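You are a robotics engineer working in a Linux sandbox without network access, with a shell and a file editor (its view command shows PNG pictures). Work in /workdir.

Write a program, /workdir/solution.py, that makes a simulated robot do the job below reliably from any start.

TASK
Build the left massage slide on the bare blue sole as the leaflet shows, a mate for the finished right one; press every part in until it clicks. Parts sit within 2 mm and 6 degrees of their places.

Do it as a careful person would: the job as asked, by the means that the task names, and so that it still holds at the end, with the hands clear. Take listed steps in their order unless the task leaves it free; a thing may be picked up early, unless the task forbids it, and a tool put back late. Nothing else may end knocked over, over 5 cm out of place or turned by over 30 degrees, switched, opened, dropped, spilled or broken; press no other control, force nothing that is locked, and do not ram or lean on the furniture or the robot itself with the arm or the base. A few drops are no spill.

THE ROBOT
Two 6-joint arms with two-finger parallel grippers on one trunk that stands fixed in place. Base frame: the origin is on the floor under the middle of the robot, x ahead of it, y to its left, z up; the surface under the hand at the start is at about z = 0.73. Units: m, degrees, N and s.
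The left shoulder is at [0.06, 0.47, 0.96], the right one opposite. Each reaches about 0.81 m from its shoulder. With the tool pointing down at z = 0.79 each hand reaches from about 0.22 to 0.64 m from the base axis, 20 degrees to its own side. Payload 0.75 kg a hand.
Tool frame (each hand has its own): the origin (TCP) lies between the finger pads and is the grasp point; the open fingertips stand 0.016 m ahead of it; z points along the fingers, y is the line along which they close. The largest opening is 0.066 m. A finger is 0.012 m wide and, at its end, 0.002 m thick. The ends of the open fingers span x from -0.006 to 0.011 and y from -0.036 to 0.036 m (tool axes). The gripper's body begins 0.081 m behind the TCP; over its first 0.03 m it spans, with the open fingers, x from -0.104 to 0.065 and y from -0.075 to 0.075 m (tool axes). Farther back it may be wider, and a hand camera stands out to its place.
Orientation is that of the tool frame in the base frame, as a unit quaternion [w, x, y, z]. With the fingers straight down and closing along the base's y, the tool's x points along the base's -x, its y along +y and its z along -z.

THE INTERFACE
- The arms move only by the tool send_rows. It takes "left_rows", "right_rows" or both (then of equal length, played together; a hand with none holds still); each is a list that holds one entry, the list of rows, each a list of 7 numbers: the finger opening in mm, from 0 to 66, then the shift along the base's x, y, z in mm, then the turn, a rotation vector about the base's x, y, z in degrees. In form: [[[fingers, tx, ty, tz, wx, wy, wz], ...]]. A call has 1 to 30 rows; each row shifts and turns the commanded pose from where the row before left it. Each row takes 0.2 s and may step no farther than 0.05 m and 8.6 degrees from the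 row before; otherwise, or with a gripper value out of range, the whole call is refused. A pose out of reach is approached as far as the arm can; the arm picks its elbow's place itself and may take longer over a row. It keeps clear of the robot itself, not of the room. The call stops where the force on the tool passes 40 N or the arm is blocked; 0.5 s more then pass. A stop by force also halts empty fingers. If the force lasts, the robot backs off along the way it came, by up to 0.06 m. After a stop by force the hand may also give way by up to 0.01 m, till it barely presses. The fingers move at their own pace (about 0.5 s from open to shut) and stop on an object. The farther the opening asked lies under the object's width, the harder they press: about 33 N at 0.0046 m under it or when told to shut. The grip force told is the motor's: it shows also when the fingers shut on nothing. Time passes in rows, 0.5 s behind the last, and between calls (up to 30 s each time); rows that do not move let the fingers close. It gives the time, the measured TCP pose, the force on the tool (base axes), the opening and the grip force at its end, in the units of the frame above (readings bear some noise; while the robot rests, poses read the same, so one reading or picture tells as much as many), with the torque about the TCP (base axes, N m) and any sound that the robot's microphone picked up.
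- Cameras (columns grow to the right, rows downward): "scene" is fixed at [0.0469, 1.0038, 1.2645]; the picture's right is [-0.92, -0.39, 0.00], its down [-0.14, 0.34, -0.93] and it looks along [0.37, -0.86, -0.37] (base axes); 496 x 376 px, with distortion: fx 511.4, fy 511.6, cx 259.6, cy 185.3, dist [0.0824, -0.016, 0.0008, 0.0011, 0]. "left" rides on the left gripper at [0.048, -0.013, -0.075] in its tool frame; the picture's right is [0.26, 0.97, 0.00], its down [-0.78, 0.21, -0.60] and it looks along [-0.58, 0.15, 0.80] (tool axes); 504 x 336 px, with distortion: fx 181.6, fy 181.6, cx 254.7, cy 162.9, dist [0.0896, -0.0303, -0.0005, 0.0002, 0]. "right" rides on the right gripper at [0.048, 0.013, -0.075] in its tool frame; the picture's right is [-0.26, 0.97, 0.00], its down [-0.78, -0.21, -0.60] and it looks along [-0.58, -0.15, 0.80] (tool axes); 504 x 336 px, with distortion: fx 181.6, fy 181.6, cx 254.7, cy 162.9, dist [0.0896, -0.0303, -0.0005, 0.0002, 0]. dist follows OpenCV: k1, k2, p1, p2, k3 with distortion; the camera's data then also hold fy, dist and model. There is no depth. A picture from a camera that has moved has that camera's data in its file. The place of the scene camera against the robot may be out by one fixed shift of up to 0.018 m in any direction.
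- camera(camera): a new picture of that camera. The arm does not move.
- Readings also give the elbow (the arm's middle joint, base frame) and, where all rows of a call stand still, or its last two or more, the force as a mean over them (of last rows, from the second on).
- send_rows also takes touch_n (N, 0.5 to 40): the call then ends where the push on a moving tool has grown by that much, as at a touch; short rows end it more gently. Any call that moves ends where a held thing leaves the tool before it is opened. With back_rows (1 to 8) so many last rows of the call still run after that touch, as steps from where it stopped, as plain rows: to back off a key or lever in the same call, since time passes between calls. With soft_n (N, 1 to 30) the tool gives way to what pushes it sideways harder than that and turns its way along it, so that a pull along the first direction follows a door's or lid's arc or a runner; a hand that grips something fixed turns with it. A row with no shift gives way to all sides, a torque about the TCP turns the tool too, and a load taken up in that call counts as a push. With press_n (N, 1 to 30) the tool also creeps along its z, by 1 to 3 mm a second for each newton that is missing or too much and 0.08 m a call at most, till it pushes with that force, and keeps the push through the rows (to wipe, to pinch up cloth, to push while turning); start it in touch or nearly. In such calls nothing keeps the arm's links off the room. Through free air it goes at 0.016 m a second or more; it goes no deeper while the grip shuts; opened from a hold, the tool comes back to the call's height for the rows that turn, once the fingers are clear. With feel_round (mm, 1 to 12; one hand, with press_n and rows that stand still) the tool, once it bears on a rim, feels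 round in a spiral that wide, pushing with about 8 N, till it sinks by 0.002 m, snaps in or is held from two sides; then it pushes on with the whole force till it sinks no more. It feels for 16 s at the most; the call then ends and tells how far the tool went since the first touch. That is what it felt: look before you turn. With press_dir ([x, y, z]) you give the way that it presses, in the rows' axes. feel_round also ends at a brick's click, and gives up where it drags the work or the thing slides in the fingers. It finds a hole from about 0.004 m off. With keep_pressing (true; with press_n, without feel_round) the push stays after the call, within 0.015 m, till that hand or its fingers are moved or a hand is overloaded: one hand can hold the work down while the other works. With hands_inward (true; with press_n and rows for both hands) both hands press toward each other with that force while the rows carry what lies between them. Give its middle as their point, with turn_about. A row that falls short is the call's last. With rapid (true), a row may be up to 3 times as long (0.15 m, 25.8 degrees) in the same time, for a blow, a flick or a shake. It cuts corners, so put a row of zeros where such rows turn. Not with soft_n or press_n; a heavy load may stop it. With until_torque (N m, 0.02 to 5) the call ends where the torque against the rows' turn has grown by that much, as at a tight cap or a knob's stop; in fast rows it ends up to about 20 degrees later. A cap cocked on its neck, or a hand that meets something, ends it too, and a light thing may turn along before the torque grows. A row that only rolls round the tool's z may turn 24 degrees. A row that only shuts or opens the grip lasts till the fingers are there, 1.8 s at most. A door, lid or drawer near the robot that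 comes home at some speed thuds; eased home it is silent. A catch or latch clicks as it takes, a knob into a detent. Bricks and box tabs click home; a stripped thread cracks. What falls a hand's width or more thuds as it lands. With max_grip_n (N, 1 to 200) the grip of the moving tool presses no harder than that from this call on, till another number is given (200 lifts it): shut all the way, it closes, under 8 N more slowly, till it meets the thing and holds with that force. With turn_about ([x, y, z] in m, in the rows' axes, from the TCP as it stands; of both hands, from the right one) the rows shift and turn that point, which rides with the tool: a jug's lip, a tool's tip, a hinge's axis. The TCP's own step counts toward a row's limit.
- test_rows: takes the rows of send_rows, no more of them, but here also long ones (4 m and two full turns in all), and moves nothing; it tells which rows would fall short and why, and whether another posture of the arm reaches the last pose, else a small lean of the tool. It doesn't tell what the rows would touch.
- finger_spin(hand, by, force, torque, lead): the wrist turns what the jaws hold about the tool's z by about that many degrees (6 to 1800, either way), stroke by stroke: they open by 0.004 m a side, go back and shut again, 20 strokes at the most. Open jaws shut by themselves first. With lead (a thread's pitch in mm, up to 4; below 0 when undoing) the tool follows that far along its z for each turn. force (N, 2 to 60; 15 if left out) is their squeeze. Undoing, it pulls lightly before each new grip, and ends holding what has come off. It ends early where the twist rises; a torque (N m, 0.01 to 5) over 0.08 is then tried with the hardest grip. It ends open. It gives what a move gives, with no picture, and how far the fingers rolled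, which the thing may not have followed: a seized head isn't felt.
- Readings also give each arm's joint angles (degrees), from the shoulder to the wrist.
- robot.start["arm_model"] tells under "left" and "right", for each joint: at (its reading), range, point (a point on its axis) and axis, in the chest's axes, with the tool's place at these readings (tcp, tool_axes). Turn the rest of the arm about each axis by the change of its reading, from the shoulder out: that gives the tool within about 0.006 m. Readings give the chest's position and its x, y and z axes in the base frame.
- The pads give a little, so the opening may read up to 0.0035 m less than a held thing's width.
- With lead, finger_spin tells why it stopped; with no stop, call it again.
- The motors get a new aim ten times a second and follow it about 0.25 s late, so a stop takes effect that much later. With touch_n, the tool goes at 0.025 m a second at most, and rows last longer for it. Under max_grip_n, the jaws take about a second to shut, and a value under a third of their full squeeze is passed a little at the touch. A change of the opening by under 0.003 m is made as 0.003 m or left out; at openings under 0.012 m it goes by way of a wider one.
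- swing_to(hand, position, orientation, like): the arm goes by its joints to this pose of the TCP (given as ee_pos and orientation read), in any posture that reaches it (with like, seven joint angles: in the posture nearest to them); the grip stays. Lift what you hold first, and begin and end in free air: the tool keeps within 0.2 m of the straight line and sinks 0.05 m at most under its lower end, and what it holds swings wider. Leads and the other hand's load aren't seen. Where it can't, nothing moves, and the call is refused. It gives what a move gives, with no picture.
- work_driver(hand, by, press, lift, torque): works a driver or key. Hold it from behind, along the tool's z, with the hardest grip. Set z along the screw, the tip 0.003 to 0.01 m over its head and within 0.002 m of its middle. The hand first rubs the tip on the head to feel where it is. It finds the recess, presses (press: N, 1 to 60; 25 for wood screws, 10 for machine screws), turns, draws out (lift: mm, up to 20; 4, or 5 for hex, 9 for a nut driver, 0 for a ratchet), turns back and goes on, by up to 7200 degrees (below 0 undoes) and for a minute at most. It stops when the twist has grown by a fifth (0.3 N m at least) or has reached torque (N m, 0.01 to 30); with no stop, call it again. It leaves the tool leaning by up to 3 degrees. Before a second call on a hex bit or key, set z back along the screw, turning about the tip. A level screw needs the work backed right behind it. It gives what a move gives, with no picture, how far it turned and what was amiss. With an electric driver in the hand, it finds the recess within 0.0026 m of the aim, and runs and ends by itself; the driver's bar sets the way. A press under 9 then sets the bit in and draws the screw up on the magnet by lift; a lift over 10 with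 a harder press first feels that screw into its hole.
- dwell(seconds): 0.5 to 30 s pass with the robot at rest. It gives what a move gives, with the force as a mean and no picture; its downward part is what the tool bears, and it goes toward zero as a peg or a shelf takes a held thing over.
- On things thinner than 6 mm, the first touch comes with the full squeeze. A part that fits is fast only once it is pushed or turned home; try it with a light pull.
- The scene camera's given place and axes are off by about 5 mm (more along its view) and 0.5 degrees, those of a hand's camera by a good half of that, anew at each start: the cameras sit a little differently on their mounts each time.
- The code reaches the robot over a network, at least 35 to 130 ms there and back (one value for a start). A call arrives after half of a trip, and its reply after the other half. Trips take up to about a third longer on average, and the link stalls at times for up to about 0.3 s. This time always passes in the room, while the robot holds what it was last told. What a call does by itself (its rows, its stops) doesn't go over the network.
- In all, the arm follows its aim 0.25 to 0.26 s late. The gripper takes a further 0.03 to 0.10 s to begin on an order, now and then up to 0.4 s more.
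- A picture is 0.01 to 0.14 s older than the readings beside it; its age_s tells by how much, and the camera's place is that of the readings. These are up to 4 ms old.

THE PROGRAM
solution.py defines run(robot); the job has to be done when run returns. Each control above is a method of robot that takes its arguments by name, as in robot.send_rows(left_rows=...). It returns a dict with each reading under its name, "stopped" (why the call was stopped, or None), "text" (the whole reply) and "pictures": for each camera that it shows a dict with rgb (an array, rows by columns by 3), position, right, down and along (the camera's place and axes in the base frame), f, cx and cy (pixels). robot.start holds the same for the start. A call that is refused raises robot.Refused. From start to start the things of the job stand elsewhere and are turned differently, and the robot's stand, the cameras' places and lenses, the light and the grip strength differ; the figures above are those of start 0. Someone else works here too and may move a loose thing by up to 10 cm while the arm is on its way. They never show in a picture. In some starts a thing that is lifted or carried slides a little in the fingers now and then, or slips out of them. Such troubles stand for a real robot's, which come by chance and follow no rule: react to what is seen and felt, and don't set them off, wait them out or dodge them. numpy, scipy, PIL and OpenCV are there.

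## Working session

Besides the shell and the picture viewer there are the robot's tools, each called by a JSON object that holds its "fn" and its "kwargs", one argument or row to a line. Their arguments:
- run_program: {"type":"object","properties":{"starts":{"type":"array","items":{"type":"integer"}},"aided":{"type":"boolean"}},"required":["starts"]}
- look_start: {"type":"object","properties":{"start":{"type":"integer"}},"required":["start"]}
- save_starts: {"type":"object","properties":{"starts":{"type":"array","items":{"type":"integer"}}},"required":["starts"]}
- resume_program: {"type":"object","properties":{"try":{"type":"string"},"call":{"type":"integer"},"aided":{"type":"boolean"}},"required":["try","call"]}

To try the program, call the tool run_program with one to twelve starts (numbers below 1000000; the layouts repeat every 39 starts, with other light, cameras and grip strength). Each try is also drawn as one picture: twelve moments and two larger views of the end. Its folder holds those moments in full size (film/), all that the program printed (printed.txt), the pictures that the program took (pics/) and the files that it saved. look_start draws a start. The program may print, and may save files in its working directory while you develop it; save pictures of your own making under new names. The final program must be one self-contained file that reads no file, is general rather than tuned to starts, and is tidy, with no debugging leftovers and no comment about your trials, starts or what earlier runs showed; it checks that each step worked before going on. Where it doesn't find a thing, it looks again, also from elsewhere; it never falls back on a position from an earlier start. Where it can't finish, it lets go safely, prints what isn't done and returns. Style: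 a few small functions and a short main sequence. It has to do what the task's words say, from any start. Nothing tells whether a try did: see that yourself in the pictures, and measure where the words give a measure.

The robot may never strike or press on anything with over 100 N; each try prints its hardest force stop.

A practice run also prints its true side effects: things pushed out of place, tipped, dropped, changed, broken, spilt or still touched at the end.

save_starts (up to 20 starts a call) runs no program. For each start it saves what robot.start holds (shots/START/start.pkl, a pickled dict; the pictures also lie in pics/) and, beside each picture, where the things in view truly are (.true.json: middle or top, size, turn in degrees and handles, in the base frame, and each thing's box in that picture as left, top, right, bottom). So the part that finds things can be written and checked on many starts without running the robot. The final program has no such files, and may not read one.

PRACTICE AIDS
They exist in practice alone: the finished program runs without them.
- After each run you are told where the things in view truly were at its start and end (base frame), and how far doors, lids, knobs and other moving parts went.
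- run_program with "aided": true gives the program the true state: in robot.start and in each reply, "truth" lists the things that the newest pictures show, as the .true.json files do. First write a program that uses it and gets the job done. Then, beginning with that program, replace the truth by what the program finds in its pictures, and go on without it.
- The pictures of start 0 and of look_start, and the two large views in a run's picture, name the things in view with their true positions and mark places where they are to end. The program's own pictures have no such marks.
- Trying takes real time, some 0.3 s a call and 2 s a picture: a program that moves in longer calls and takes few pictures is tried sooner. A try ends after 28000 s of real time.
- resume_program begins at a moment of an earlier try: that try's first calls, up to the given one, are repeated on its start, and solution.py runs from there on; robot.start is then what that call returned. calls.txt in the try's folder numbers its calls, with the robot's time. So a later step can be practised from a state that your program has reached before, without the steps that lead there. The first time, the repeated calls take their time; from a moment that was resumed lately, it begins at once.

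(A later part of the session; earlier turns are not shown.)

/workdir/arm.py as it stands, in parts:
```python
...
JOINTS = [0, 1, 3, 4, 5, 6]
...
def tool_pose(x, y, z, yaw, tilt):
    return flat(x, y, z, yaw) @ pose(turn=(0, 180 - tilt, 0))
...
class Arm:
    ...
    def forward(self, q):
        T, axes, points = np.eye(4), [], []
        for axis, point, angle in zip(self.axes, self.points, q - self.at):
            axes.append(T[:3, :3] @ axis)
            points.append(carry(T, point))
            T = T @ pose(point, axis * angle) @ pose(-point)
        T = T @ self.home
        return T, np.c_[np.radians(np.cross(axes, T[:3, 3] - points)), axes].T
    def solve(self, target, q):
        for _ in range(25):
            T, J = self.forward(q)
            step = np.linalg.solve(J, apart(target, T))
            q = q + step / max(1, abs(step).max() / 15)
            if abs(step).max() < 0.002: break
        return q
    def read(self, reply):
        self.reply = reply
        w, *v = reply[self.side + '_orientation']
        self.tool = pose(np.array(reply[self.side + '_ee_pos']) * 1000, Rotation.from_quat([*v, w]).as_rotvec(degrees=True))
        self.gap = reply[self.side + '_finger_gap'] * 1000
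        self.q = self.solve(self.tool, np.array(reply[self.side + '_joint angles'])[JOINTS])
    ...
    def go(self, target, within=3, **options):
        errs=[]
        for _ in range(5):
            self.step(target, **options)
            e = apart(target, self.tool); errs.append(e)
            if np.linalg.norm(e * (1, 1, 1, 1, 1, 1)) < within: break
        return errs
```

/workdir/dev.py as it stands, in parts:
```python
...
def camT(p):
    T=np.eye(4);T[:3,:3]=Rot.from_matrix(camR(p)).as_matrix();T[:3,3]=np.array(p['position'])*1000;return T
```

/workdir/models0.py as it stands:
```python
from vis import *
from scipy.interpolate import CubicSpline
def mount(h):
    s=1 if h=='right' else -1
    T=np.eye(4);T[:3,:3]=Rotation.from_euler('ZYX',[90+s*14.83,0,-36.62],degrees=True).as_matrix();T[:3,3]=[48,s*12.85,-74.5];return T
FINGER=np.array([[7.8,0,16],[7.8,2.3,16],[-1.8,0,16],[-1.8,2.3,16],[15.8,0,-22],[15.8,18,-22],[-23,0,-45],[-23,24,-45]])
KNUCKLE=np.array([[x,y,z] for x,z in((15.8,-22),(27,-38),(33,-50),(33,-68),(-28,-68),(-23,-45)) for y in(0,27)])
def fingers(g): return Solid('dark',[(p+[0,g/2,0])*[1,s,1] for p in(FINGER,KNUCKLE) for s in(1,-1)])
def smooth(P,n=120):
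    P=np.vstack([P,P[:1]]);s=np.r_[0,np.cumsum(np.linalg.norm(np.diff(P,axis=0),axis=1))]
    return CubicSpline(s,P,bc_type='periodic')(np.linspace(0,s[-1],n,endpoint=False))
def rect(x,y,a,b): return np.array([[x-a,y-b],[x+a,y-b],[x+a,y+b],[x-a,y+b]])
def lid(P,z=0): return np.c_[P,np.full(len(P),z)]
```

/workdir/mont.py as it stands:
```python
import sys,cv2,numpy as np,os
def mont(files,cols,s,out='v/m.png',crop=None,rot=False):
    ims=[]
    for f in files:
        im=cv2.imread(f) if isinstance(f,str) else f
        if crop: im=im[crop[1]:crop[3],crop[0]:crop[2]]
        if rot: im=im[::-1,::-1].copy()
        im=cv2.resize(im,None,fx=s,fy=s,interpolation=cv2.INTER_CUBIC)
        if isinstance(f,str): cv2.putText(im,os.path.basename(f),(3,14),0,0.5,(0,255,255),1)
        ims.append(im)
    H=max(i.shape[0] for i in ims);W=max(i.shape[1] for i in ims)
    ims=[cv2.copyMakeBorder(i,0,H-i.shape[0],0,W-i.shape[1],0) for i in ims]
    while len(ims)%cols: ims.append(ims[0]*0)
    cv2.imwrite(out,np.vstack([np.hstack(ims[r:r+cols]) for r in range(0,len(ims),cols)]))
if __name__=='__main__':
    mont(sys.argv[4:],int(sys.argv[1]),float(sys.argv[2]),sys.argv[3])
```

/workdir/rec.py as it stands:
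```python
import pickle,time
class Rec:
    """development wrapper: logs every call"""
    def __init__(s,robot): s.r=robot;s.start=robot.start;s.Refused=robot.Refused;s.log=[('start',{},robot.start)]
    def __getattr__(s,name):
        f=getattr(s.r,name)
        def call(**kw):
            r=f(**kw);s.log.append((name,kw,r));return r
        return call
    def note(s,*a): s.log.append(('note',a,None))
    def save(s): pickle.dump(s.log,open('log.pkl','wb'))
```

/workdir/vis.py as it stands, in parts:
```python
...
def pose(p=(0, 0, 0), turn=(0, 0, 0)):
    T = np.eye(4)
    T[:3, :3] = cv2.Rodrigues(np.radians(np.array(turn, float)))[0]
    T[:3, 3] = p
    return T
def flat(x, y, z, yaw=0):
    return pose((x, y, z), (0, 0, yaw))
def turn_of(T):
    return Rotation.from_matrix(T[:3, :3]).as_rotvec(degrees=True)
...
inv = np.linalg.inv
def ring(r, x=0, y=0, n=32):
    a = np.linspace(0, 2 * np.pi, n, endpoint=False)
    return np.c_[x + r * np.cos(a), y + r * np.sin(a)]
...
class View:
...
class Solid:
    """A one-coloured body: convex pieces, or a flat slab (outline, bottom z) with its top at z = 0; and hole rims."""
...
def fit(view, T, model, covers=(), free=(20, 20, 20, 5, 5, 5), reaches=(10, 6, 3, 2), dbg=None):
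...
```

```bash
cd /workdir && cat > solenorm.py <<'EOF'
from ba import *
Ts,(H,SL,HE,O,r,a,b,R,z)=pickle.load(open('sole2.pkl','rb'))
nom=np.array([[20,50],[20,20],[20,-10],[28,-44],[0,-44],[-28,-44],[28,-75],[0,-75],[-28,-75],[-17,34],[-17,6],[-19,-105],[13,-105]],float)
print(H,SL,HE)
k=[np.argmin(np.linalg.norm(H-(6.3,0)-n,axis=1)) for n in nom]
A=cv2.estimateAffinePartial2D(H[k].astype(np.float32),nom.astype(np.float32),method=cv2.LMEDS)[0];print(A*1000)
f=lambda P:np.asarray(P)@A[:,:2].T+A[:,2]
print(f(H[k])-nom);print(f(SL),f(HE));print(np.round(f(O),1).tolist());S=smooth(f(O),500);print(S.min(0),S.max(0))
EOF
python solenorm.py
```

```text
[[  26.15   50.16]
 [  26.24   20.04]
 [  26.3   -10.03]
 [  34.45  -44.2 ]
 [  34.54  -75.41]
 [   6.39  -44.22]
 [   6.47  -75.47]
 [ -21.71  -44.27]
 [ -21.66  -75.5 ]
 [ -10.9    34.14]
 [ -10.77    6.01]
 [ -12.59 -105.72]
 [  19.57 -105.66]] [[ 47.34 -16.01]
 [ 53.55 -62.32]
 [-34.88 -16.07]
 [-40.8  -62.45]] [ 5.9  92.06]
[[  994.95     2.5  -6212.96]
 [   -2.5    994.95    77.05]]
[[-0.07 -0.08]
 [-0.06 -0.05]
 [-0.07  0.03]
 [-0.05  0.01]
 [ 0.03  0.06]
 [ 0.08  0.09]
 [-0.03 -0.04]
 [ 0.03 -0.03]
 [ 0.05  0.01]
 [ 0.02  0.08]
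 [ 0.08  0.08]
 [ 0.   -0.08]
 [-0.01 -0.09]]
[[ 40.85 -15.97]
 [ 46.91 -62.06]
 [-40.95 -15.82]
 [-46.96 -61.96]] [-0.11 91.65]
[[-28.2, 121.3], [-38.3, 105.3], [-41.5, 82.9], [-40.9, 53.1], [-42.8, 22.9], [-50.7, -17.1], [-54.8, -53.2], [-54.2, -82.9], [-44.8, -112.7], [-22.7, -130.3], [3.4, -132.6], [27.1, -125.3], [44.0, -106.9], [52.8, -81.1], [54.5, -47.7], [51.0, -12.2], [44.6, 27.4], [41.7, 63.2], [41.9, 87.2], [37.9, 106.7], [28.8, 120.6], [14.6, 126.9], [-3.8, 128.1]]
[ -55.13 -133.13] [ 54.72 128.23]
```

```bash
cd /workdir && cat > shapes.py <<'EOF'
from models0 import *
def capsule(a, r, n=32):
    t = (np.arange(n) + 0.5) * 2 * np.pi / n
    return np.c_[r * np.cos(t) + a * np.sign(np.cos(t)), r * np.sin(t)]
def rbox(x, y, a, b, r):
    P = capsule(0, r, 16)
    return P + np.sign(P) * (a - r, b - r) + (x, y)
OUTLINE = np.array([[-28.2, 121.3], [-38.3, 105.3], [-41.5, 82.9], [-40.9, 53.1], [-42.8, 22.9], [-50.7, -17.1], [-54.8, -53.2], [-54.2, -82.9], [-44.8, -112.7], [-22.7, -130.3], [3.4, -132.6], [27.1, -125.3], [44.0, -106.9], [52.8, -81.1], [54.5, -47.7], [51.0, -12.2], [44.6, 27.4], [41.7, 63.2], [41.9, 87.2], [37.9, 106.7], [28.8, 120.6], [14.6, 126.9], [-3.8, 128.1]])
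HOLES=[[20,50],[20,20],[20,-10],[28,-44],[0,-44],[-28,-44],[28,-75],[0,-75],[-28,-75],[-17,34],[-17,6],[-19,-105],[13,-105]]
SOLE = Solid('blue', holes=[lid(ring(4.4, *h)) for h in HOLES] + [lid(rect(s * x, y, 2.55, 12.65)) for x, y in ((41, -16), (47, -62)) for s in (1, -1)] + [lid(ring(24.5, 0, 91.8, 64))], slab=(smooth(OUTLINE), -9))
EOF
cat > an7.py <<'EOF'
from dev import *
from shapes import *
from arm import *
np.set_printoptions(precision=2,suppress=True,linewidth=190)
log=pickle.load(open('runs/007_start0/log.pkl','rb'))
class R: start=log[0][2]
a=Arm(R,'left');M=mount('left')@pose([-0.11,2.91,-1.24],[-.08,.09,-.14])
W=flat(451,-102.6,750,-3);model={'sole':(SOLE,np.eye(4))};on=False;first=True;q0=None
for name,kw,r in log:
    if name=='note':
        print(kw);on=True;q0=a.q.copy();c=np.zeros(6);j=kw[1] if len(kw)>1 else 0;J=a.forward(a.q)[1];line=None
    if name=='send_rows':
        a.read(r)
        if on:
            c+=np.linalg.solve(J,np.array(kw['left_rows'][0])[:,1:].sum(0))
            print('\n%.2f'%c[j],a.q-q0,np.array(r['left_joint angles'])[JOINTS],np.array(r['left_ee_pos'])*1000,end=' ')
    if name=='camera':
        p=r['pictures']['left'];v=View(p);C=camT(p)
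        T,s=fit(v,inv(C)@W,model,[(inv(M),fingers(66))],reaches=(20,14,10,6,3,2) if first else (4,2));first=False
        W=C@T
        tool=C@inv(mount('left'))
        print('sole at tip',(W@flat(0,30,0))[:3,3],turn_of(W),'qcam',a.solve(tool,a.q)[j]-q0[j]*0 if 0 else '',end='')
EOF
python an7.py
```

```text
('zero',)

0.00 [-0.01 -0.05  0.2   0.11 -0.3  -0.09] [54.  56.2 53.2  4.1 42.3 -8.4] [439.9 -70.  801.9] 
0.00 [ 0.02 -0.    0.15 -0.   -0.15  0.01] [54.  56.2 53.2  4.1 42.3 -8.4] [439.6 -69.8 801.5] 
0.00 [ 0.02 -0.01  0.23  0.   -0.21  0.01] [54.1 56.3 53.2  4.1 42.3 -8.4] [439.5 -69.7 801.2] 
0.00 [ 0.01 -0.03  0.32  0.02 -0.29 -0.02] [54.1 56.3 53.3  4.1 42.3 -8.4] [439.5 -69.5 800.9] ('joint', 0)

-0.10 [ 0.01  0.01  0.04  0.03 -0.03 -0.11] [54.1 56.3 53.3  4.1 42.3 -8.5] [439.3 -69.5 800.6] sole at tip [450.82 -77.65 750.03] [-1.01 -0.22 -0.97] qcam 
-0.20 [ 0.02  0.09 -0.03  0.09  0.06 -0.13] [54.1 56.3 53.4  4.2 42.3 -8.6] [439.  -69.5 800. ] sole at tip [450.71 -77.51 750.35] [-1.08 -0.31 -0.81] qcam 
-0.30 [-0.02  0.07  0.04  0.06  0.01  0.01] [54.  56.3 53.4  4.2 42.3 -8.5] [439.3 -69.1 799.8] sole at tip [450.4 -77.4 750.5] [-1.02 -0.23 -0.86] qcam 
-0.40 [-0.07  0.09  0.05  0.09 -0.01 -0.07] [54.  56.3 53.4  4.2 42.3 -8.5] [439.7 -68.8 799.6] sole at tip [450.55 -77.46 750.5 ] [-1.02 -0.29 -0.71] qcam 
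-0.50 [-0.25  0.17 -0.09  0.06  0.21 -0.06] [53.8 56.3 53.4  4.2 42.3 -8.5] [441.3 -67.4 799.2] sole at tip [450.89 -77.42 750.32] [-1.03 -0.28 -0.72] qcam 
-0.60 [-0.37  0.16 -0.08  0.15  0.21 -0.22] [53.7 56.3 53.4  4.3 42.3 -8.7] [442.2 -66.7 799.2] sole at tip [450.65 -77.47 750.51] [-0.99 -0.26 -0.92] qcam 
-0.70 [-0.45  0.13  0.07  0.33  0.05 -0.32] [53.6 56.3 53.5  4.3 42.3 -8.6] [442.6 -66.3 798.9] sole at tip [450.67 -77.47 750.66] [-1.05 -0.19 -0.79] qcam 
-0.80 [-0.6   0.11  0.15  0.35 -0.02 -0.23] [53.5 56.4 53.5  4.3 42.3 -8.6] [443.9 -65.2 798.7] sole at tip [450.72 -77.39 750.4 ] [-0.99 -0.42 -0.61] qcam 
-0.90 [-0.65  0.21 -0.07  0.26  0.27 -0.14] [53.4 56.4 53.5  4.4 42.3 -8.6] [444.4 -64.7 798.5] sole at tip [450.49 -77.41 750.38] [-0.96 -0.28 -0.85] qcam 
-1.00 [-0.72  0.2  -0.01  0.31  0.24 -0.24] [53.3 56.4 53.5  4.4 42.3 -8.7] [444.9 -64.2 798.4] sole at tip [450.4  -77.46 750.17] [-0.94 -0.13 -1.12] qcam 
-0.90 [-0.78  0.15  0.15  0.48  0.06 -0.32] [53.3 56.4 53.5  4.5 42.3 -8.7] [445.1 -63.9 798.1] sole at tip [450.28 -77.48 750.01] [-0.8   0.04 -1.43] qcam 
-0.80 [-0.79  0.14  0.2   0.49  0.03 -0.33] [53.3 56.4 53.5  4.5 42.3 -8.7] [445.1 -63.8 798. ] sole at tip [450.29 -77.57 750.07] [-0.76  0.26 -1.47] qcam 
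-0.70 [-0.76  0.25 -0.01  0.37  0.27 -0.22] [53.3 56.4 53.5  4.5 42.3 -8.7] [445.  -63.8 797.7] sole at tip [450.31 -77.58 750.05] [-0.89  0.28 -1.56] qcam 
-0.60 [-0.78  0.2   0.13  0.54  0.14 -0.34] [53.3 56.4 53.5  4.5 42.3 -8.6] [444.8 -63.8 797.6] sole at tip [450.41 -77.57 750.03] [-0.85 -0.19 -1.7 ] qcam 
-0.50 [-0.65  0.22  0.11  0.45  0.13 -0.16] [53.4 56.4 53.5  4.4 42.3 -8.4] [443.8 -64.6 797.5] sole at tip [450.58 -77.45 750.2 ] [-0.91  0.49 -1.6 ] qcam 
-0.40 [-0.48  0.24  0.06  0.27  0.31  0.01] [53.6 56.4 53.5  4.3 42.5 -8.3] [442.3 -65.2 797.3] sole at tip [450.41 -77.36 750.44] [-0.88  0.17 -1.24] qcam 
-0.30 [-0.35  0.29 -0.03  0.18  0.5  -0.06] [53.7 56.5 53.5  4.2 42.6 -8.3] [441.1 -65.7 797. ] sole at tip [450.6  -77.26 750.36] [-1.09 -0.17 -1.1 ] qcam 
-0.20 [-0.27  0.26  0.04 -0.09  0.39  0.17] [53.7 56.5 53.5  4.1 42.6 -8.3] [440.9 -65.9 797. ] sole at tip [450.73 -77.21 750.44] [-1.11 -0.39 -0.77] qcam 
-0.10 [-0.1   0.29 -0.02 -0.17  0.43  0.29] [53.9 56.5 53.4  4.  42.6 -8.2] [439.5 -67.  797. ] sole at tip [450.69 -77.28 750.33] [-1.02 -0.44 -0.88] qcam 
-0.00 [-0.03  0.32 -0.1   0.08  0.55 -0.04] [54.  56.5 53.4  4.3 42.6 -8.5] [438.3 -67.8 797. ] sole at tip [450.4  -77.39 750.43] [-1.15 -0.32 -0.75] qcam 
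0.10 [-0.05  0.28  0.03  0.43  0.36 -0.33] [54.  56.5 53.4  4.5 42.6 -8.7] [437.9 -68.2 797. ] sole at tip [450.46 -77.2  750.45] [-1.12 -0.44 -0.89] qcam 
0.20 [ 0.08  0.27  0.04  0.34  0.34 -0.16] [54.1 56.5 53.4  4.5 42.6 -8.7] [436.9 -68.9 797. ] sole at tip [450.5  -77.4  750.68] [-1.1  -0.33 -0.7 ] qcam 
0.10 [ 0.08  0.29 -0.    0.34  0.36 -0.15] [54.1 56.5 53.3  4.5 42.6 -8.7] [436.9 -69.  797. ] sole at tip [450.57 -77.38 750.65] [-1.06 -0.41 -0.7 ] qcam 
-0.00 [ 0.09  0.28  0.08  0.34  0.3  -0.15] [54.1 56.5 53.4  4.5 42.6 -8.7] [436.8 -68.9 796.8] sole at tip [450.57 -77.39 750.61] [-1.11 -0.56 -0.64] qcam ('joint', 1)

-0.30 [-0.01  0.05 -0.14 -0.06  0.25 -0.06] [54.1 56.5 53.4  4.4 42.7 -8.7] [436.8 -68.6 796.7] sole at tip [450.54 -77.4  750.55] [-1.05 -0.48 -0.73] qcam 
-0.60 [ 0.   -0.01 -0.   -0.12  0.07 -0.03] [54.1 56.5 53.3  4.4 42.7 -8.7] [436.9 -68.6 796.8] sole at tip [450.51 -77.38 750.51] [-1.03 -0.52 -0.71] qcam 
-0.90 [-0.02  0.03 -0.12 -0.06 -0.12 -0.15] [54.1 56.5 53.3  4.4 42.4 -8.7] [437.6 -69.4 797.4] sole at tip [450.67 -77.46 750.68] [-1.12 -0.38 -0.69] qcam 
-1.20 [-0.   -0.02  0.04 -0.12  0.04 -0.04] [54.1 56.5 53.4  4.4 42.6 -8.7] [436.9 -68.5 796.7] sole at tip [450.67 -77.33 750.67] [-1.07 -0.44 -0.72] qcam 
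-1.50 [-0.04  0.02 -0.24  0.04  0.23 -0.15] [54.1 56.5 53.3  4.4 42.7 -8.7] [437.3 -69.  797.7] sole at tip [450.78 -77.29 750.53] [-1.03 -0.46 -0.62] qcam 
-1.80 [-0.03  0.01 -0.41  0.02  0.42 -0.12] [54.1 56.5 53.2  4.4 42.9 -8.7] [437.4 -69.3 798.7] sole at tip [450.85 -77.2  750.5 ] [-1.   -0.29 -0.56] qcam 
-2.10 [-0.02 -0.09 -0.36 -0.21  0.03 -0.05] [54.1 56.4 53.1  4.3 42.6 -8.6] [438.5 -70.  800.1] sole at tip [450.78 -77.49 750.4 ] [-0.95 -0.27 -0.7 ] qcam 
-2.40 [-0.02 -0.32 -0.37 -0.28  0.17  0.  ] [54.1 56.2 53.1  4.2 42.7 -8.7] [438.8 -70.1 802.6] sole at tip [450.63 -77.16 750.56] [-1.06 -0.3  -0.75] qcam 
-2.70 [-0.01 -0.58 -0.45 -0.08  0.27 -0.04] [54.1 56.  52.8  4.4 43.  -8.7] [438.7 -71.1 805.9] sole at tip [450.57 -77.9  750.53] [-0.95 -0.19 -1.05] qcam 
-3.00 [-0.   -0.71 -0.81 -0.37  0.62  0.05] [54.1 55.8 52.8  4.2 43.  -8.6] [439.7 -71.6 809.2] sole at tip [450.5  -77.67 750.02] [-1.02 -0.1  -1.38] qcam 
-2.70 [-0.01 -0.84 -0.52 -0.33 -0.2  -0.03] [54.1 55.7 52.9  4.2 42.4 -8.6] [440.7 -72.7 810.2] sole at tip [450.24 -77.87 750.09] [-0.95 -0.14 -1.6 ] qcam 
-2.40 [-0.01 -0.8  -0.64 -0.34 -0.12 -0.02] [54.1 55.7 52.9  4.2 42.3 -8.6] [440.8 -72.9 810.4] sole at tip [449.86 -77.87 749.93] [-1.   -0.63 -1.91] qcam 
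-2.10 [-0.01 -0.83 -0.6  -0.33 -0.13 -0.03] [54.1 55.6 52.9  4.2 42.3 -8.6] [440.8 -72.8 810.5] sole at tip [449.6  -77.83 750.09] [-1.06 -0.53 -2.03] qcam 
-1.80 [ 0.   -0.83 -0.37 -0.23  0.24  0.05] [54.1 55.6 53.2  4.3 42.7 -8.7] [439.1 -71.3 808.3] sole at tip [449.62 -77.68 750.32] [-1.07 -0.53 -2.03] qcam 
-1.50 [-0.02 -0.94 -0.1   0.01 -0.23 -0.19] [54.1 55.6 53.2  4.4 42.4 -8.7] [439.2 -71.8 808.6] sole at tip [449.91 -77.73 750.16] [-1.09 -0.6  -2.11] qcam 
-1.20 [-0.02 -0.9  -0.18 -0.11 -0.13 -0.22] [54.1 55.6 53.2  4.3 42.4 -8.7] [439.4 -71.6 808.5] sole at tip [450.   -77.71 750.12] [-1.05 -0.56 -2.04] qcam 
-0.90 [-0.02 -0.88 -0.17 -0.1   0.22 -0.15] [54.1 55.6 53.3  4.4 42.7 -8.7] [438.7 -70.7 807.7] sole at tip [449.7  -77.42 749.96] [-1.02 -0.46 -1.95] qcam 
-0.60 [-0.03 -0.85 -0.2   0.02 -0.22 -0.2 ] [54.1 55.7 53.3  4.4 42.3 -8.7] [439.4 -71.9 808.2] sole at tip [450.11 -77.89 749.82] [-1.07 -0.57 -1.98] qcam 
-0.30 [-0.02 -0.61 -0.25  0.   -0.12 -0.22] [54.1 55.9 53.3  4.4 42.3 -8.7] [438.9 -71.4 805.6] sole at tip [449.68 -77.41 749.61] [-0.99 -0.24 -1.94] qcam 
-0.00 [-0.07 -0.31 -0.1   0.17 -0.11 -0.38] [54.1 56.2 53.4  4.5 42.3 -8.8] [438.2 -70.  801.2] sole at tip [449.55 -77.41 750.14] [-0.99 -0.49 -1.85] qcam 
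0.30 [ 0.01 -0.1  -0.05 -0.14 -0.17 -0.07] [54.1 56.4 53.4  4.5 42.3 -8.8] [437.6 -69.6 798.5] sole at tip [449.51 -77.35 750.42] [-1.04 -0.16 -1.88] qcam 
0.60 [-0.01  0.26 -0.15 -0.04  0.05 -0.09] [54.1 56.7 53.4  4.5 42.5 -8.8] [436.9 -68.6 794.7] sole at tip [449.54 -77.   750.82] [-1.03 -0.05 -1.64] qcam 
0.30 [-0.02  0.27 -0.12 -0.04  0.29 -0.2 ] [54.1 56.7 53.4  4.5 42.7 -8.8] [436.4 -67.9 794.1] sole at tip [449.82 -77.07 750.84] [-1.03  0.31 -1.47] qcam 
-0.00 [-0.    0.23 -0.03 -0.26  0.17 -0.06] [54.1 56.7 53.4  4.3 42.7 -8.8] [436.7 -67.7 794.1] sole at tip [450.14 -77.15 750.69] [-1.01  0.19 -1.3 ] qcam 
-0.30 [-0.05  0.22  0.02 -0.47 -0.1   0.37] [54.1 56.7 53.4  3.9 42.5 -8.1] [437.9 -67.6 794.3] sole at tip [450.29 -76.94 750.48] [-1.11 -0.32 -0.94] qcam 
-0.60 [-0.03  0.18 -0.23 -0.49  0.29  0.59] [54.1 56.7 53.1  3.8 42.9 -7.9] [437.8 -67.8 795.7] sole at tip [450.48 -77.11 750.33] [-1.07 -0.46 -0.82] qcam 
-0.90 [-0.03  0.19 -0.38 -0.37  0.06  0.03] [54.1 56.7 53.1  4.1 42.6 -8.5] [438.4 -69.1 796.9] sole at tip [450.25 -77.3  750.51] [-1.04 -0.21 -0.77] qcam 
-1.20 [-0.02  0.2  -0.43 -0.37  0.1   0.04] [54.1 56.7 53.1  4.1 42.6 -8.5] [438.4 -69.2 797.1] sole at tip [450.34 -77.38 750.45] [-0.96 -0.33 -0.64] qcam 
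-1.50 [ 0.02  0.22 -0.56 -0.46  0.48  0.21] [54.1 56.7 53.   4.1 42.9 -8.5] [437.8 -68.9 797.1] sole at tip [450.59 -77.73 750.55] [-1.04 -0.45 -0.86] qcam 
-1.80 [-0.01  0.14 -0.63 -0.37  0.49  0.13] [54.1 56.6 52.9  4.1 43.  -8.6] [438.2 -69.3 798.5] sole at tip [450.86 -77.36 750.61] [-1.02 -0.3  -0.7 ] qcam 
0.00 [ 0.    0.17 -0.52 -0.06  0.16 -0.21] [54.1 56.6 53.   4.5 42.6 -8.8] [437.8 -70.1 798. ] ('joint', 2)

-0.25 [-0.06  0.01  0.07  0.26 -0.01 -0.21] [54.1 56.6 53.1  4.5 42.6 -8.8] [437.7 -69.8 797.5] sole at tip [450.67 -77.17 750.25] [-1.08 -0.47 -0.55] qcam 
-0.50 [-0.   -0.02 -0.16 -0.01  0.18  0.01] [54.1 56.6 52.8  4.4 42.9 -8.8] [438.  -70.3 799. ] sole at tip [450.56 -77.55 750.29] [-0.96 -0.22 -0.89] qcam 
-0.75 [-0.01  0.03 -0.48 -0.37 -0.28  0.62] [54.1 56.7 52.5  4.1 42.4 -8.3] [440.4 -72.  801.2] sole at tip [450.33 -77.49 750.01] [-0.98 -0.28 -1.28] qcam 
-1.00 [-0.04  0.06 -0.67 -0.32  0.    0.62] [54.1 56.7 52.5  4.  42.5 -8.1] [440.6 -71.8 801.6] sole at tip [450.04 -77.73 749.82] [-1.   -0.45 -1.66] qcam 
-1.25 [-0.   -0.08 -1.02 -0.37  0.21  0.75] [54.1 56.6 51.8  4.  43.  -8.1] [441.1 -73.2 805.3] sole at tip [450.02 -77.72 749.76] [-1.   -0.43 -1.88] qcam 
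-1.50 [ 0.02  0.14 -1.76 -0.45  0.53  0.58] [54.1 56.7 51.4  4.1 43.  -8.4] [442.1 -74.8 807.1] sole at tip [449.68 -78.26 749.58] [-1.06 -0.62 -2.11] qcam 
-1.75 [-0.03  0.04 -1.7   0.09  0.33 -0.1 ] [54.1 56.7 51.2  4.4 43.1 -8.7] [441.9 -75.7 808.2] sole at tip [449.96 -77.75 749.75] [-1.08 -0.62 -2.15] qcam 
-2.00 [ 0.01  0.14 -2.03 -0.48 -0.11  0.72] [54.1 56.8 50.9  3.9 42.5 -8.1] [444.2 -77.2 809.9] sole at tip [450.32 -77.92 749.4 ] [-1.05 -0.33 -1.81] qcam 
-2.25 [ 0.    0.04 -1.66 -0.51 -0.47  0.71] [54.1 56.8 51.1  3.9 42.4 -8.1] [444.2 -76.8 809.3] sole at tip [450.27 -78.03 749.78] [-1.02 -0.2  -1.7 ] qcam 
-2.50 [-0.01  0.13 -2.63 -0.6   0.38  0.9 ] [54.1 56.8 50.4  3.8 43.  -7.9] [445.3 -78.  813.2] sole at tip [450.08 -78.02 749.44] [-0.93 -0.72 -1.99] qcam 
-2.25 [-0.02  0.24 -2.85 -0.54  0.6   0.87] [54.1 56.8 50.3  3.8 43.1 -7.9] [445.3 -78.1 813.1] sole at tip [450.23 -78.1  749.42] [-0.89 -0.5  -1.91] qcam 
-2.00 [ 0.03  0.19 -1.97 -0.74 -0.29  0.98] [54.1 56.9 50.9  3.8 42.5 -7.9] [444.6 -77.1 809.3] sole at tip [450.24 -78.05 749.71] [-1.01 -0.16 -1.69] qcam 
-1.75 [-0.    0.26 -2.13 -0.1   0.06  0.23] [54.1 56.9 51.   4.2 42.6 -8.5] [443.4 -77.4 809. ] sole at tip [450.37 -77.91 749.57] [-1.01 -0.19 -1.78] qcam 
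-1.50 [ 0.02  0.19 -1.28 -0.01 -0.33  0.13] [54.1 56.9 51.6  4.3 42.4 -8.6] [441.6 -75.5 804.8] sole at tip [450.6 -77.8 750. ] [-1.01  0.12 -1.66] qcam 
-1.25 [ 0.01  0.22 -0.66 -0.02 -0.75  0.2 ] [54.1 56.9 52.2  4.4 42.  -8.7] [440.7 -74.  801.1] sole at tip [450.17 -77.67 750.  ] [-1.09  0.   -1.83] qcam 
-1.00 [ 0.01  0.27 -0.76 -0.3  -0.34  0.17] [54.1 56.9 52.3  4.1 42.3 -8.6] [440.6 -72.9 800.4] sole at tip [450.32 -77.49 750.  ] [-1.02 -0.02 -1.66] qcam 
-0.75 [ 0.    0.25 -0.72 -0.29  0.02  0.22] [54.1 56.9 52.3  4.1 42.7 -8.6] [439.9 -71.9 799.8] sole at tip [450.19 -77.53 750.21] [-1.02  0.34 -1.49] qcam 
-0.50 [ 0.02  0.33 -0.57 -0.34  0.06  0.32] [54.1 56.9 52.6  4.1 42.5 -8.6] [439.2 -71.1 797.8] sole at tip [449.85 -77.49 749.95] [-0.98 -0.13 -1.71] qcam 
-0.25 [-0.02  0.26  0.08 -0.11  0.08  0.09] [54.1 56.9 53.1  4.1 42.7 -8.6] [437.4 -68.7 794.4] sole at tip [449.55 -77.04 750.4 ] [-0.88 -0.18 -1.58] qcam 
-0.00 [ 0.02  0.28 -0.03 -0.23  0.3   0.21] [54.1 56.9 53.   4.2 42.8 -8.6] [437.1 -68.6 794.4] sole at tip [449.88 -77.3  750.17] [-0.94 -0.3  -1.65] qcam 
0.25 [ 0.01  0.3   0.96 -0.18 -0.72  0.21] [54.1 57.  53.9  4.2 42.  -8.5] [436.2 -67.1 789.4] sole at tip [450.09 -77.05 750.74] [-1.11 -0.35 -0.91] qcam 
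0.50 [-0.01  0.36  0.93  0.15 -0.46  0.07] [54.1 57.  54.1  4.5 42.  -8.7] [435.2 -66.8 788.5] sole at tip [450.71 -76.65 750.11] [-1.12 -0.26 -0.33] qcam 
0.25 [-0.    0.26  1.05 -0.01 -0.16  0.08] [54.1 56.9 53.9  4.3 42.6 -8.7] [434.7 -65.7 788.5] sole at tip [450.78 -76.86 750.51] [-0.96 -0.35 -0.39] qcam 
-0.00 [-0.04  0.27  0.85  0.12 -0.74 -0.11] [54.1 56.9 53.8  4.3 42.  -8.7] [436.5 -67.8 790.6] sole at tip [450.71 -77.08 750.28] [-1.08 -0.64 -0.67] qcam 
-0.25 [-0.03  0.29  0.66  0.07 -0.32 -0.05] [54.1 56.9 53.7  4.3 42.2 -8.7] [436.2 -67.5 790.9] sole at tip [450.57 -77.14 751.  ] [-1.1  -0.35 -0.61] qcam 
-0.50 [ 0.    0.21 -0.12 -0.03  0.16  0.02] [54.1 56.9 52.8  4.3 42.9 -8.7] [437.5 -69.7 796.1] sole at tip [450.6  -77.25 750.45] [-1.01 -0.39 -0.75] qcam 
-0.75 [-0.01  0.22 -0.18 -0.33 -0.13  0.54] [54.1 56.9 52.8  4.  42.5 -8.2] [438.9 -70.1 796.8] sole at tip [450.75 -77.51 750.22] [-1.04 -0.43 -0.61] qcam 
-1.00 [-0.02  0.26 -0.64 -0.32  0.04  0.54] [54.1 56.9 52.3  4.  42.7 -8.2] [439.9 -71.3 799.1] sole at tip [450.67 -77.44 750.34] [-1.04 -0.52 -0.8 ] qcam 
-1.25 [ 0.04  0.24 -0.65 -0.46 -0.16  0.62] [54.1 56.9 52.3  4.  42.5 -8.2] [440.  -72.1 799.7] sole at tip [450.56 -77.6  750.49] [-1.07 -0.23 -0.94] qcam 
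-1.50 [ 0.01  0.31 -1.08 -0.41  0.03  0.68] [54.1 56.9 52.   4.  42.6 -8.2] [440.9 -73.  801.4] sole at tip [450.29 -77.6  750.17] [-0.97 -0.19 -1.04] qcam 
-0.00 [ 0.04  0.21  0.56 -0.45 -0.44  0.69] [54.1 57.  53.3  4.  42.4 -8.2] [437.2 -68.1 792.6] ('joint', 3)

-0.15 [-0.01  0.04  0.02  0.01 -0.06 -0.03] [54.1 56.9 53.4  4.  42.3 -8.2] [437.3 -68.  792.1] 
-0.30 [-0.03  0.1  -0.14  0.05  0.17  0.  ] [54.1 56.9 53.5  4.  42.3 -8.2] [437.3 -67.9 792.1] 
-0.45 [-0.06  0.12 -0.19  0.21  0.36 -0.8 ] [54.1 56.9 53.5  4.  42.4 -8.7] [437.  -67.6 791.9] 
-0.60 [-0.06  0.15 -0.26  0.21  0.41 -0.8 ] [54.1 56.9 53.4  4.  42.4 -8.7] [437.1 -67.7 792. ] 
-0.75 [-0.03  0.04 -0.03  0.05  0.32 -0.68] [54.1 56.9 53.4  3.9 42.6 -8.7] [436.8 -67.2 791.8] 
-0.90 [-0.08  0.01 -0.23  0.15  0.42 -0.78] [54.1 56.9 53.2  3.9 42.8 -8.7] [437.5 -67.7 793.4] 
-1.05 [-0.04  0.12 -0.45 -0.68  0.53 -0.52] [54.1 56.9 53.1  3.2 42.8 -8.6] [438.9 -67.1 793.2] 
-1.20 [-0.04  0.11 -0.45 -0.68  0.54 -0.52] [54.1 56.9 53.1  3.2 42.8 -8.6] [438.9 -67.1 793.3] 
-1.35 [-0.03  0.13 -0.49 -0.68  0.56 -0.51] [54.1 56.9 53.1  3.2 42.8 -8.6] [438.9 -67.2 793.3] 
-1.50 [-0.04  0.14 -0.52 -0.68  0.58 -0.52] [54.1 56.9 53.1  3.2 42.8 -8.6] [439.  -67.2 793.4] 
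-1.35 [-0.04  0.14 -0.52 -0.68  0.58 -0.52] [54.1 57.  53.1  3.2 42.8 -8.6] [439.  -67.2 793.4] 
-1.20 [-0.05  0.15 -0.55 -0.68  0.6  -0.53] [54.1 57.  53.1  3.2 42.8 -8.6] [439.1 -67.2 793.4] 
-1.05 [-0.04  0.17 -0.6  -0.68  0.62 -0.52] [54.1 57.  53.   3.2 42.8 -8.6] [439.1 -67.3 793.4] 
-0.90 [-0.04  0.2  -0.59 -0.68  0.59 -0.52] [54.1 57.  53.1  3.2 42.7 -8.6] [439.1 -67.3 793.1] 
-0.75 [-0.05  0.14 -0.41 -0.49  0.25 -0.44] [54.1 57.  53.2  3.4 42.4 -8.5] [439.  -67.8 793.2] 
-0.60 [-0.04  0.18 -0.37 -0.34  0.13 -0.53] [54.1 57.  53.3  3.6 42.1 -8.6] [438.7 -68.1 792.7] 
-0.45 [-0.03  0.1  -0.18 -0.08 -0.06 -0.51] [54.1 57.  53.4  3.9 42.1 -8.6] [438.1 -68.4 792.7] 
-0.30 [-0.05  0.16 -0.3  -0.01  0.11 -0.56] [54.1 57.  53.4  3.9 42.1 -8.6] [438.1 -68.3 792.6] 
-0.15 [-0.02  0.1  -0.18  0.09 -0.02 -0.5 ] [54.1 57.  53.4  4.1 42.1 -8.6] [437.6 -68.6 792.6] 
0.00 [-0.03  0.09 -0.13  0.1  -0.05 -0.51] [54.1 57.  53.4  4.1 42.1 -8.6] [437.6 -68.5 792.5] 
0.15 [-0.03  0.15 -0.23  0.17  0.04 -0.12] [54.1 57.  53.4  4.1 42.1 -8.2] [437.5 -68.6 792.3] 
0.30 [-0.02  0.12 -0.12  0.32 -0.08 -0.21] [54.1 57.  53.4  4.3 42.2 -8.3] [437.1 -68.8 792.2] 
0.15 [-0.01  0.1  -0.09  0.32 -0.1  -0.2 ] [54.1 57.  53.4  4.3 42.2 -8.3] [437.  -68.8 792.2] 
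0.00 [ 0.01  0.12 -0.11  0.3  -0.1  -0.16] [54.1 57.  53.5  4.3 42.2 -8.4] [436.8 -69.  792.1] ('joint', 4)

-0.15 [-0.01  0.02 -0.06 -0.12  0.1  -0.05] [54.1 56.9 53.5  4.1 42.2 -8.3] [437.1 -68.7 792.1] 
-0.30 [-0.03  0.05 -0.16 -0.05  0.27 -0.09] [54.1 56.9 53.5  4.1 42.2 -8.3] [437.  -68.6 792.1] 
-0.45 [-0.03 -0.02 -0.13 -0.12 -0.17 -0.12] [54.1 57.  53.3  4.1 42.  -8.3] [438.  -69.6 793.4] 
-0.60 [-0.03 -0.02 -0.13 -0.12 -0.17 -0.12] [54.1 56.9 53.3  4.1 42.  -8.3] [438.  -69.6 793.4] 
-0.75 [-0.04 -0.03 -0.27 -0.16 -0.41 -0.08] [54.1 57.  53.1  4.1 41.8 -8.3] [439.1 -70.6 794.8] 
-0.90 [-0.05 -0.02 -0.27 -0.06 -0.56 -0.15] [54.1 57.  53.2  4.1 41.6 -8.3] [439.3 -71.  795. ] 
-1.05 [-0.06 -0.03 -0.22 -0.05 -0.59 -0.16] [54.1 56.9 53.2  4.1 41.6 -8.3] [439.3 -70.9 794.9] 
-1.20 [-0.05 -0.02 -0.27 -0.06 -0.56 -0.15] [54.1 57.  53.2  4.1 41.6 -8.3] [439.3 -71.  795. ] 
-1.35 [-0.   -0.04 -0.16 -0.28 -1.    0.06] [54.1 57.  53.2  4.1 41.2 -8.3] [439.8 -71.7 795.2] 
-1.50 [ 0.   -0.02 -0.2  -0.29 -0.98  0.07] [54.1 57.  53.2  4.1 41.2 -8.3] [439.8 -71.8 795.2] 
-1.35 [ 0.   -0.02 -0.2  -0.29 -0.98  0.07] [54.1 57.  53.2  4.1 41.2 -8.3] [439.8 -71.8 795.2] 
-1.20 [-0.02  0.03 -0.17 -0.26 -1.05  0.02] [54.2 57.  53.3  4.1 41.  -8.3] [440.  -71.6 794.6] 
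-1.05 [-0.01  0.05 -0.08 -0.19 -1.02 -0.05] [54.2 57.  53.5  4.1 40.9 -8.3] [439.4 -71.3 793.7] 
-0.90 [-0.04  0.05 -0.08  0.17 -1.02 -0.19] [54.2 57.  53.5  4.3 40.9 -8.3] [439.  -71.6 793.7] 
-0.75 [-0.04 -0.04  0.05 -0.26 -0.54  0.04] [54.2 57.  53.4  3.9 41.6 -8.2] [438.6 -69.6 793.1] 
-0.60 [ 0.01 -0.01 -0.06 -0.45 -0.43  0.19] [54.2 57.  53.4  3.9 41.6 -8.2] [438.6 -69.7 793.2] 
-0.45 [-0.02 -0.03  0.01 -0.09 -0.48  0.06] [54.2 57.  53.4  4.1 41.6 -8.2] [438.1 -69.9 793.1] 
-0.30 [-0.03 -0.05  0.05 -0.08 -0.5   0.05] [54.2 57.  53.4  4.1 41.6 -8.2] [438.1 -69.8 793.1] 
-0.15 [-0.03 -0.06  0.51 -0.16 -0.52  0.03] [54.2 57.  53.9  4.1 41.6 -8.2] [437.  -67.9 790.2] 
0.00 [-0.02 -0.03  0.12 -0.13  0.32  0.12] [54.2 56.9 53.5  4.  42.5 -8.1] [436.3 -67.5 791.1] 
0.15 [-0.   -0.01  0.06 -0.14  0.36  0.15] [54.2 57.  53.5  4.1 42.5 -8.1] [436.2 -67.7 791.2] 
0.30 [-0.   -0.01  0.06 -0.14  0.36  0.15] [54.2 57.  53.5  4.1 42.5 -8.1] [436.2 -67.7 791.2] 
0.15 [-0.    0.    0.06 -0.14  0.35  0.15] [54.2 57.  53.5  4.1 42.5 -8.1] [436.2 -67.7 791.1] 
0.00 [ 0.01 -0.02  0.09 -0.15  0.35  0.16] [54.2 56.9 53.5  4.1 42.5 -8.1] [436.1 -67.7 791.2] 
```

```bash
cd /workdir && cat > solution.py <<'EOF'
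import sys; sys.path.insert(0,'/workdir')
from arm import *
from rec import Rec
np.set_printoptions(precision=2,suppress=True,linewidth=170)
def run(robot):
    robot=Rec(robot)
    L,R=Arm(robot,'left'),Arm(robot,'right')
    L.go(tool_pose(300,400,950,0,0),10)
    def look(tag,*P):
        R.go(tool_pose(*P),6);robot.note(tag);robot.camera(camera='right')
    R.go(tool_pose(420,-356,900,0,0),10)
    for P in[(430,-356,850,11,0),(420,-356,825,11,0),(400,-356,830,11,20),(360,-356,820,11,30),(340,-356,790,11,35),(420,-356,840,60,15),(420,-320,830,100,20),(420,-400,840,100,30),(420,-420,820,100,40),(420,-380,850,60,0),(420,-340,850,-50,10),(420,-290,830,-80,30),(420,-260,820,-80,40)]: look('low',*P)
    R.go(tool_pose(450,-330,900,0,0),10)
    for P in[(560,-387,870,2,0),(558,-387,840,2,0),(540,-387,845,2,20),(500,-387,840,2,30),(540,-400,850,50,15),(558,-430,850,80,25),(558,-470,830,85,38),(558,-400,870,50,5),(540,-370,860,-45,15),(558,-320,850,-75,28),(550,-290,830,-80,38)]: look('tall',*P)
    R.go(tool_pose(580,-340,900,0,20),10)
    for P in[(657,-356,850,10,20),(657,-356,810,10,20),(657,-356,785,10,22),(660,-340,785,-20,30),(655,-370,785,40,25),(650,-365,790,60,40)]: look('cushion',*P)
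    R.go(tool_pose(580,-340,900,0,20),10)
    L.go(tool_pose(440,-70,900,-60,28),10)
    T=tool_pose(440,-70,800,-60,28);L.go(T,3)
    rng=np.random.default_rng(0)
    for rows in(1,3):
      robot.note('uni',rows)
      for i in range(10):
        J=L.forward(L.q)[1]
        up=J@np.array([.8,-2.8,-1.4,.8,.8,.8]);d=np.r_[rng.normal(size=3)*.7,0,0,0]
        L.read(robot.send_rows(left_rows=[[[66,*map(float,up/2)]]*2+[[66,0,0,0,0,0,0]]+[[66,*map(float,(d-up)/rows)]]*rows]))
        robot.camera(camera='left')
    robot.save()
EOF
```

```text
(no output)
```

{"fn": "run_program", "kwargs": {
  "starts": [0]
}}

```text
start 0: the program ran to its end; ended at 163 s after 195 calls; force stops 0; side effects: none; picture: runs/008_start0/film.png
truly, at the start (base frame, m): bare blue sole middle [0.451, -0.105, 0.74], turned 177.0 degrees; heel cushion middle [0.657, -0.356, 0.74], turned 167.0 degrees; arch pad middle [0.683, 0.246, 0.743], turned 173.0 degrees; toe ridge middle [0.655, 0.129, 0.742], turned 173.0 degrees; red massage stud middle [0.536, 0.283, 0.743], turned 173.0 degrees; yellow massage stud middle [0.586, 0.278, 0.743], turned 173.0 degrees; red massage stud middle [0.531, 0.234, 0.743], turned 173.0 degrees; yellow massage stud middle [0.58, 0.228, 0.743], turned 173.0 degrees; green massage stud middle [0.636, 0.272, 0.743], turned 173.0 degrees; yellow massage stud middle [0.575, 0.178, 0.743], turned 173.0 degrees; green massage stud middle [0.63, 0.222, 0.743], turned 173.0 degrees; red massage stud middle [0.525, 0.184, 0.743], turned 173.0 degrees; green massage stud middle [0.624, 0.173, 0.743], turned 173.0 degrees; low slide strap middle [0.42, -0.356, 0.756], turned -169.0 degrees; tall slide strap middle [0.558, -0.387,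 0.764], turned -178.0 degrees; flower charm middle [0.519, 0.134, 0.742], turned 173.0 degrees
truly, at the end (base frame, m): bare blue sole middle [0.451, -0.105, 0.74], turned 177.0 degrees; heel cushion middle [0.657, -0.356, 0.74], turned 167.0 degrees; arch pad middle [0.683, 0.246, 0.743], turned 173.0 degrees; toe ridge middle [0.655, 0.129, 0.742], turned 173.0 degrees; red massage stud middle [0.536, 0.283, 0.743], turned 173.0 degrees; yellow massage stud middle [0.586, 0.278, 0.743], turned 173.0 degrees; red massage stud middle [0.531, 0.234, 0.743], turned 173.0 degrees; yellow massage stud middle [0.58, 0.228, 0.743], turned 173.0 degrees; green massage stud middle [0.636, 0.272, 0.743], turned 173.0 degrees; yellow massage stud middle [0.575, 0.178, 0.743], turned 173.0 degrees; green massage stud middle [0.63, 0.222, 0.743], turned 173.0 degrees; red massage stud middle [0.525, 0.184, 0.743], turned 173.0 degrees; green massage stud middle [0.624, 0.173, 0.743], turned 173.0 degrees; low slide strap middle [0.42, -0.356, 0.756], turned -169.0 degrees; tall slide strap middle [0.558, -0.387, 0.764], turned -178.0 degrees; flower charm middle [0.519, 0.134, 0.742], turned 173.0 degrees
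```

```bash
cd /workdir && cat > an8.py <<'EOF'
from dev import *
from shapes import *
from arm import *
from mont import mont
np.set_printoptions(precision=2,suppress=True,linewidth=190)
log=pickle.load(open('runs/008_start0/log.pkl','rb'))
class R: start=log[0][2]
a=Arm(R,'left');M=mount('left')@pose([-0.11,2.91,-1.24],[-.08,.09,-.14])
W=flat(451,-102.6,750,-3);model={'sole':(SOLE,np.eye(4))};on=False;first=True;q0=None;P={}
for name,kw,r in log:
    if name=='note':
        tag=kw[0]
        if tag=='uni': print(kw);on=True;c=np.zeros(3)
    if name=='send_rows':
        a.read(r)
        x=[l for l in r['text'].split('\n') if not l.startswith(('left','right','time','chest'))]
        if x: print(x)
        if on:
            c+=np.array(kw['left_rows'][0])[:,1:4].sum(0)
            print(a.tool[:3,3]-c,a.q,end=' ')
    if name=='camera' and not on: P.setdefault(tag,[]).append(r['pictures']['right'])
    if name=='camera' and on:
        p=r['pictures']['left'];v=View(p);C=camT(p)
        T,s=fit(v,inv(C)@W,model,[(inv(M),fingers(66))],reaches=(20,14,10,6,3,2) if first else (4,2));first=False
        W=C@T
        print('true',(flat(451,-102.6,750,-3)@inv(T)@inv(M)@flat(0,0,25))[:3,3]-c)
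pickle.dump(P,open('views8.pkl','wb'))
for k in P: mont([np.ascontiguousarray(p['rgb'][...,::-1]) for p in P[k]],4 if k!='cushion' else 3,1 if k!='cushion' else 1.3,f'v/{k}.png')
EOF
python an8.py
```

```text
('uni', 1)
[435.61 -69.61 801.65] [54.26 55.66 54.21  4.46 42.09 -8.63] true [443.47 -75.42 777.31]
[435.94 -70.53 801.2 ] [54.32 55.92 53.77  4.34 42.12 -8.44] true [443.15 -76.31 776.35]
[437.13 -68.7  801.09] [53.92 55.96 53.73  4.93 42.44 -9.11] true [444.76 -74.4  776.1 ]
[435.61 -71.46 801.86] [54.41 56.12 53.29  4.13 42.57 -8.15] true [442.21 -76.78 774.53]
[434.34 -70.61 797.13] [54.62 56.32 53.88  3.96 42.17 -7.98] true [442.49 -76.19 772.56]
[435.65 -71.53 801.36] [54.6  56.08 53.68  4.12 42.21 -8.25] true [444.56 -77.25 776.37]
[435.56 -71.75 801.35] [54.57 55.95 54.    4.1  41.93 -8.27] true [443.37 -77.5  775.8 ]
[436.21 -71.49 800.4 ] [54.49 56.46 53.04  3.94 42.62 -7.81] true [444.67 -77.25 775.73]
[436.67 -70.56 800.42] [54.24 56.49 53.09  4.51 42.6  -8.48] true [444.93 -76.47 775.59]
[434.92 -71.83 800.87] [54.62 56.2  53.62  3.92 42.02 -7.75] true [442.88 -77.52 775.85]
('uni', 3)
[434.11 -71.75 797.81] [54.56 56.42 53.47  4.29 42.4  -8.21] true [441.43 -77.83 772.6 ]
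[434.73 -71.   797.06] [54.5  56.48 53.41  4.02 42.48 -8.12] true [441.83 -76.79 772.09]
[434.39 -70.11 796.31] [54.44 56.1  54.29  4.44 41.82 -8.72] true [441.56 -75.98 771.43]
[435.04 -70.83 799.85] [54.46 56.11 53.41  4.11 42.46 -8.1 ] true [442.19 -76.63 775.27]
[434.9  -70.18 798.77] [54.3  56.14 53.49  4.32 42.47 -8.49] true [442.04 -76.03 774.3 ]
[434.42 -71.6  798.1 ] [54.34 56.09 53.42  4.44 42.65 -8.34] true [441.16 -77.18 772.76]
[434.56 -70.12 799.75] [54.12 55.51 54.26  4.45 42.24 -8.91] true [441.37 -76.07 774.75]
[435.1  -70.52 800.49] [54.17 55.51 53.98  4.4  42.62 -8.65] true [442.15 -76.23 775.78]
[434.3  -69.09 794.59] [54.22 55.53 55.03  4.39 41.72 -8.76] true [441.07 -75.13 769.75]
[434.82 -70.36 799.85] [54.28 55.41 54.41  4.26 42.06 -8.55] true [442.03 -76.24 775.12]
```

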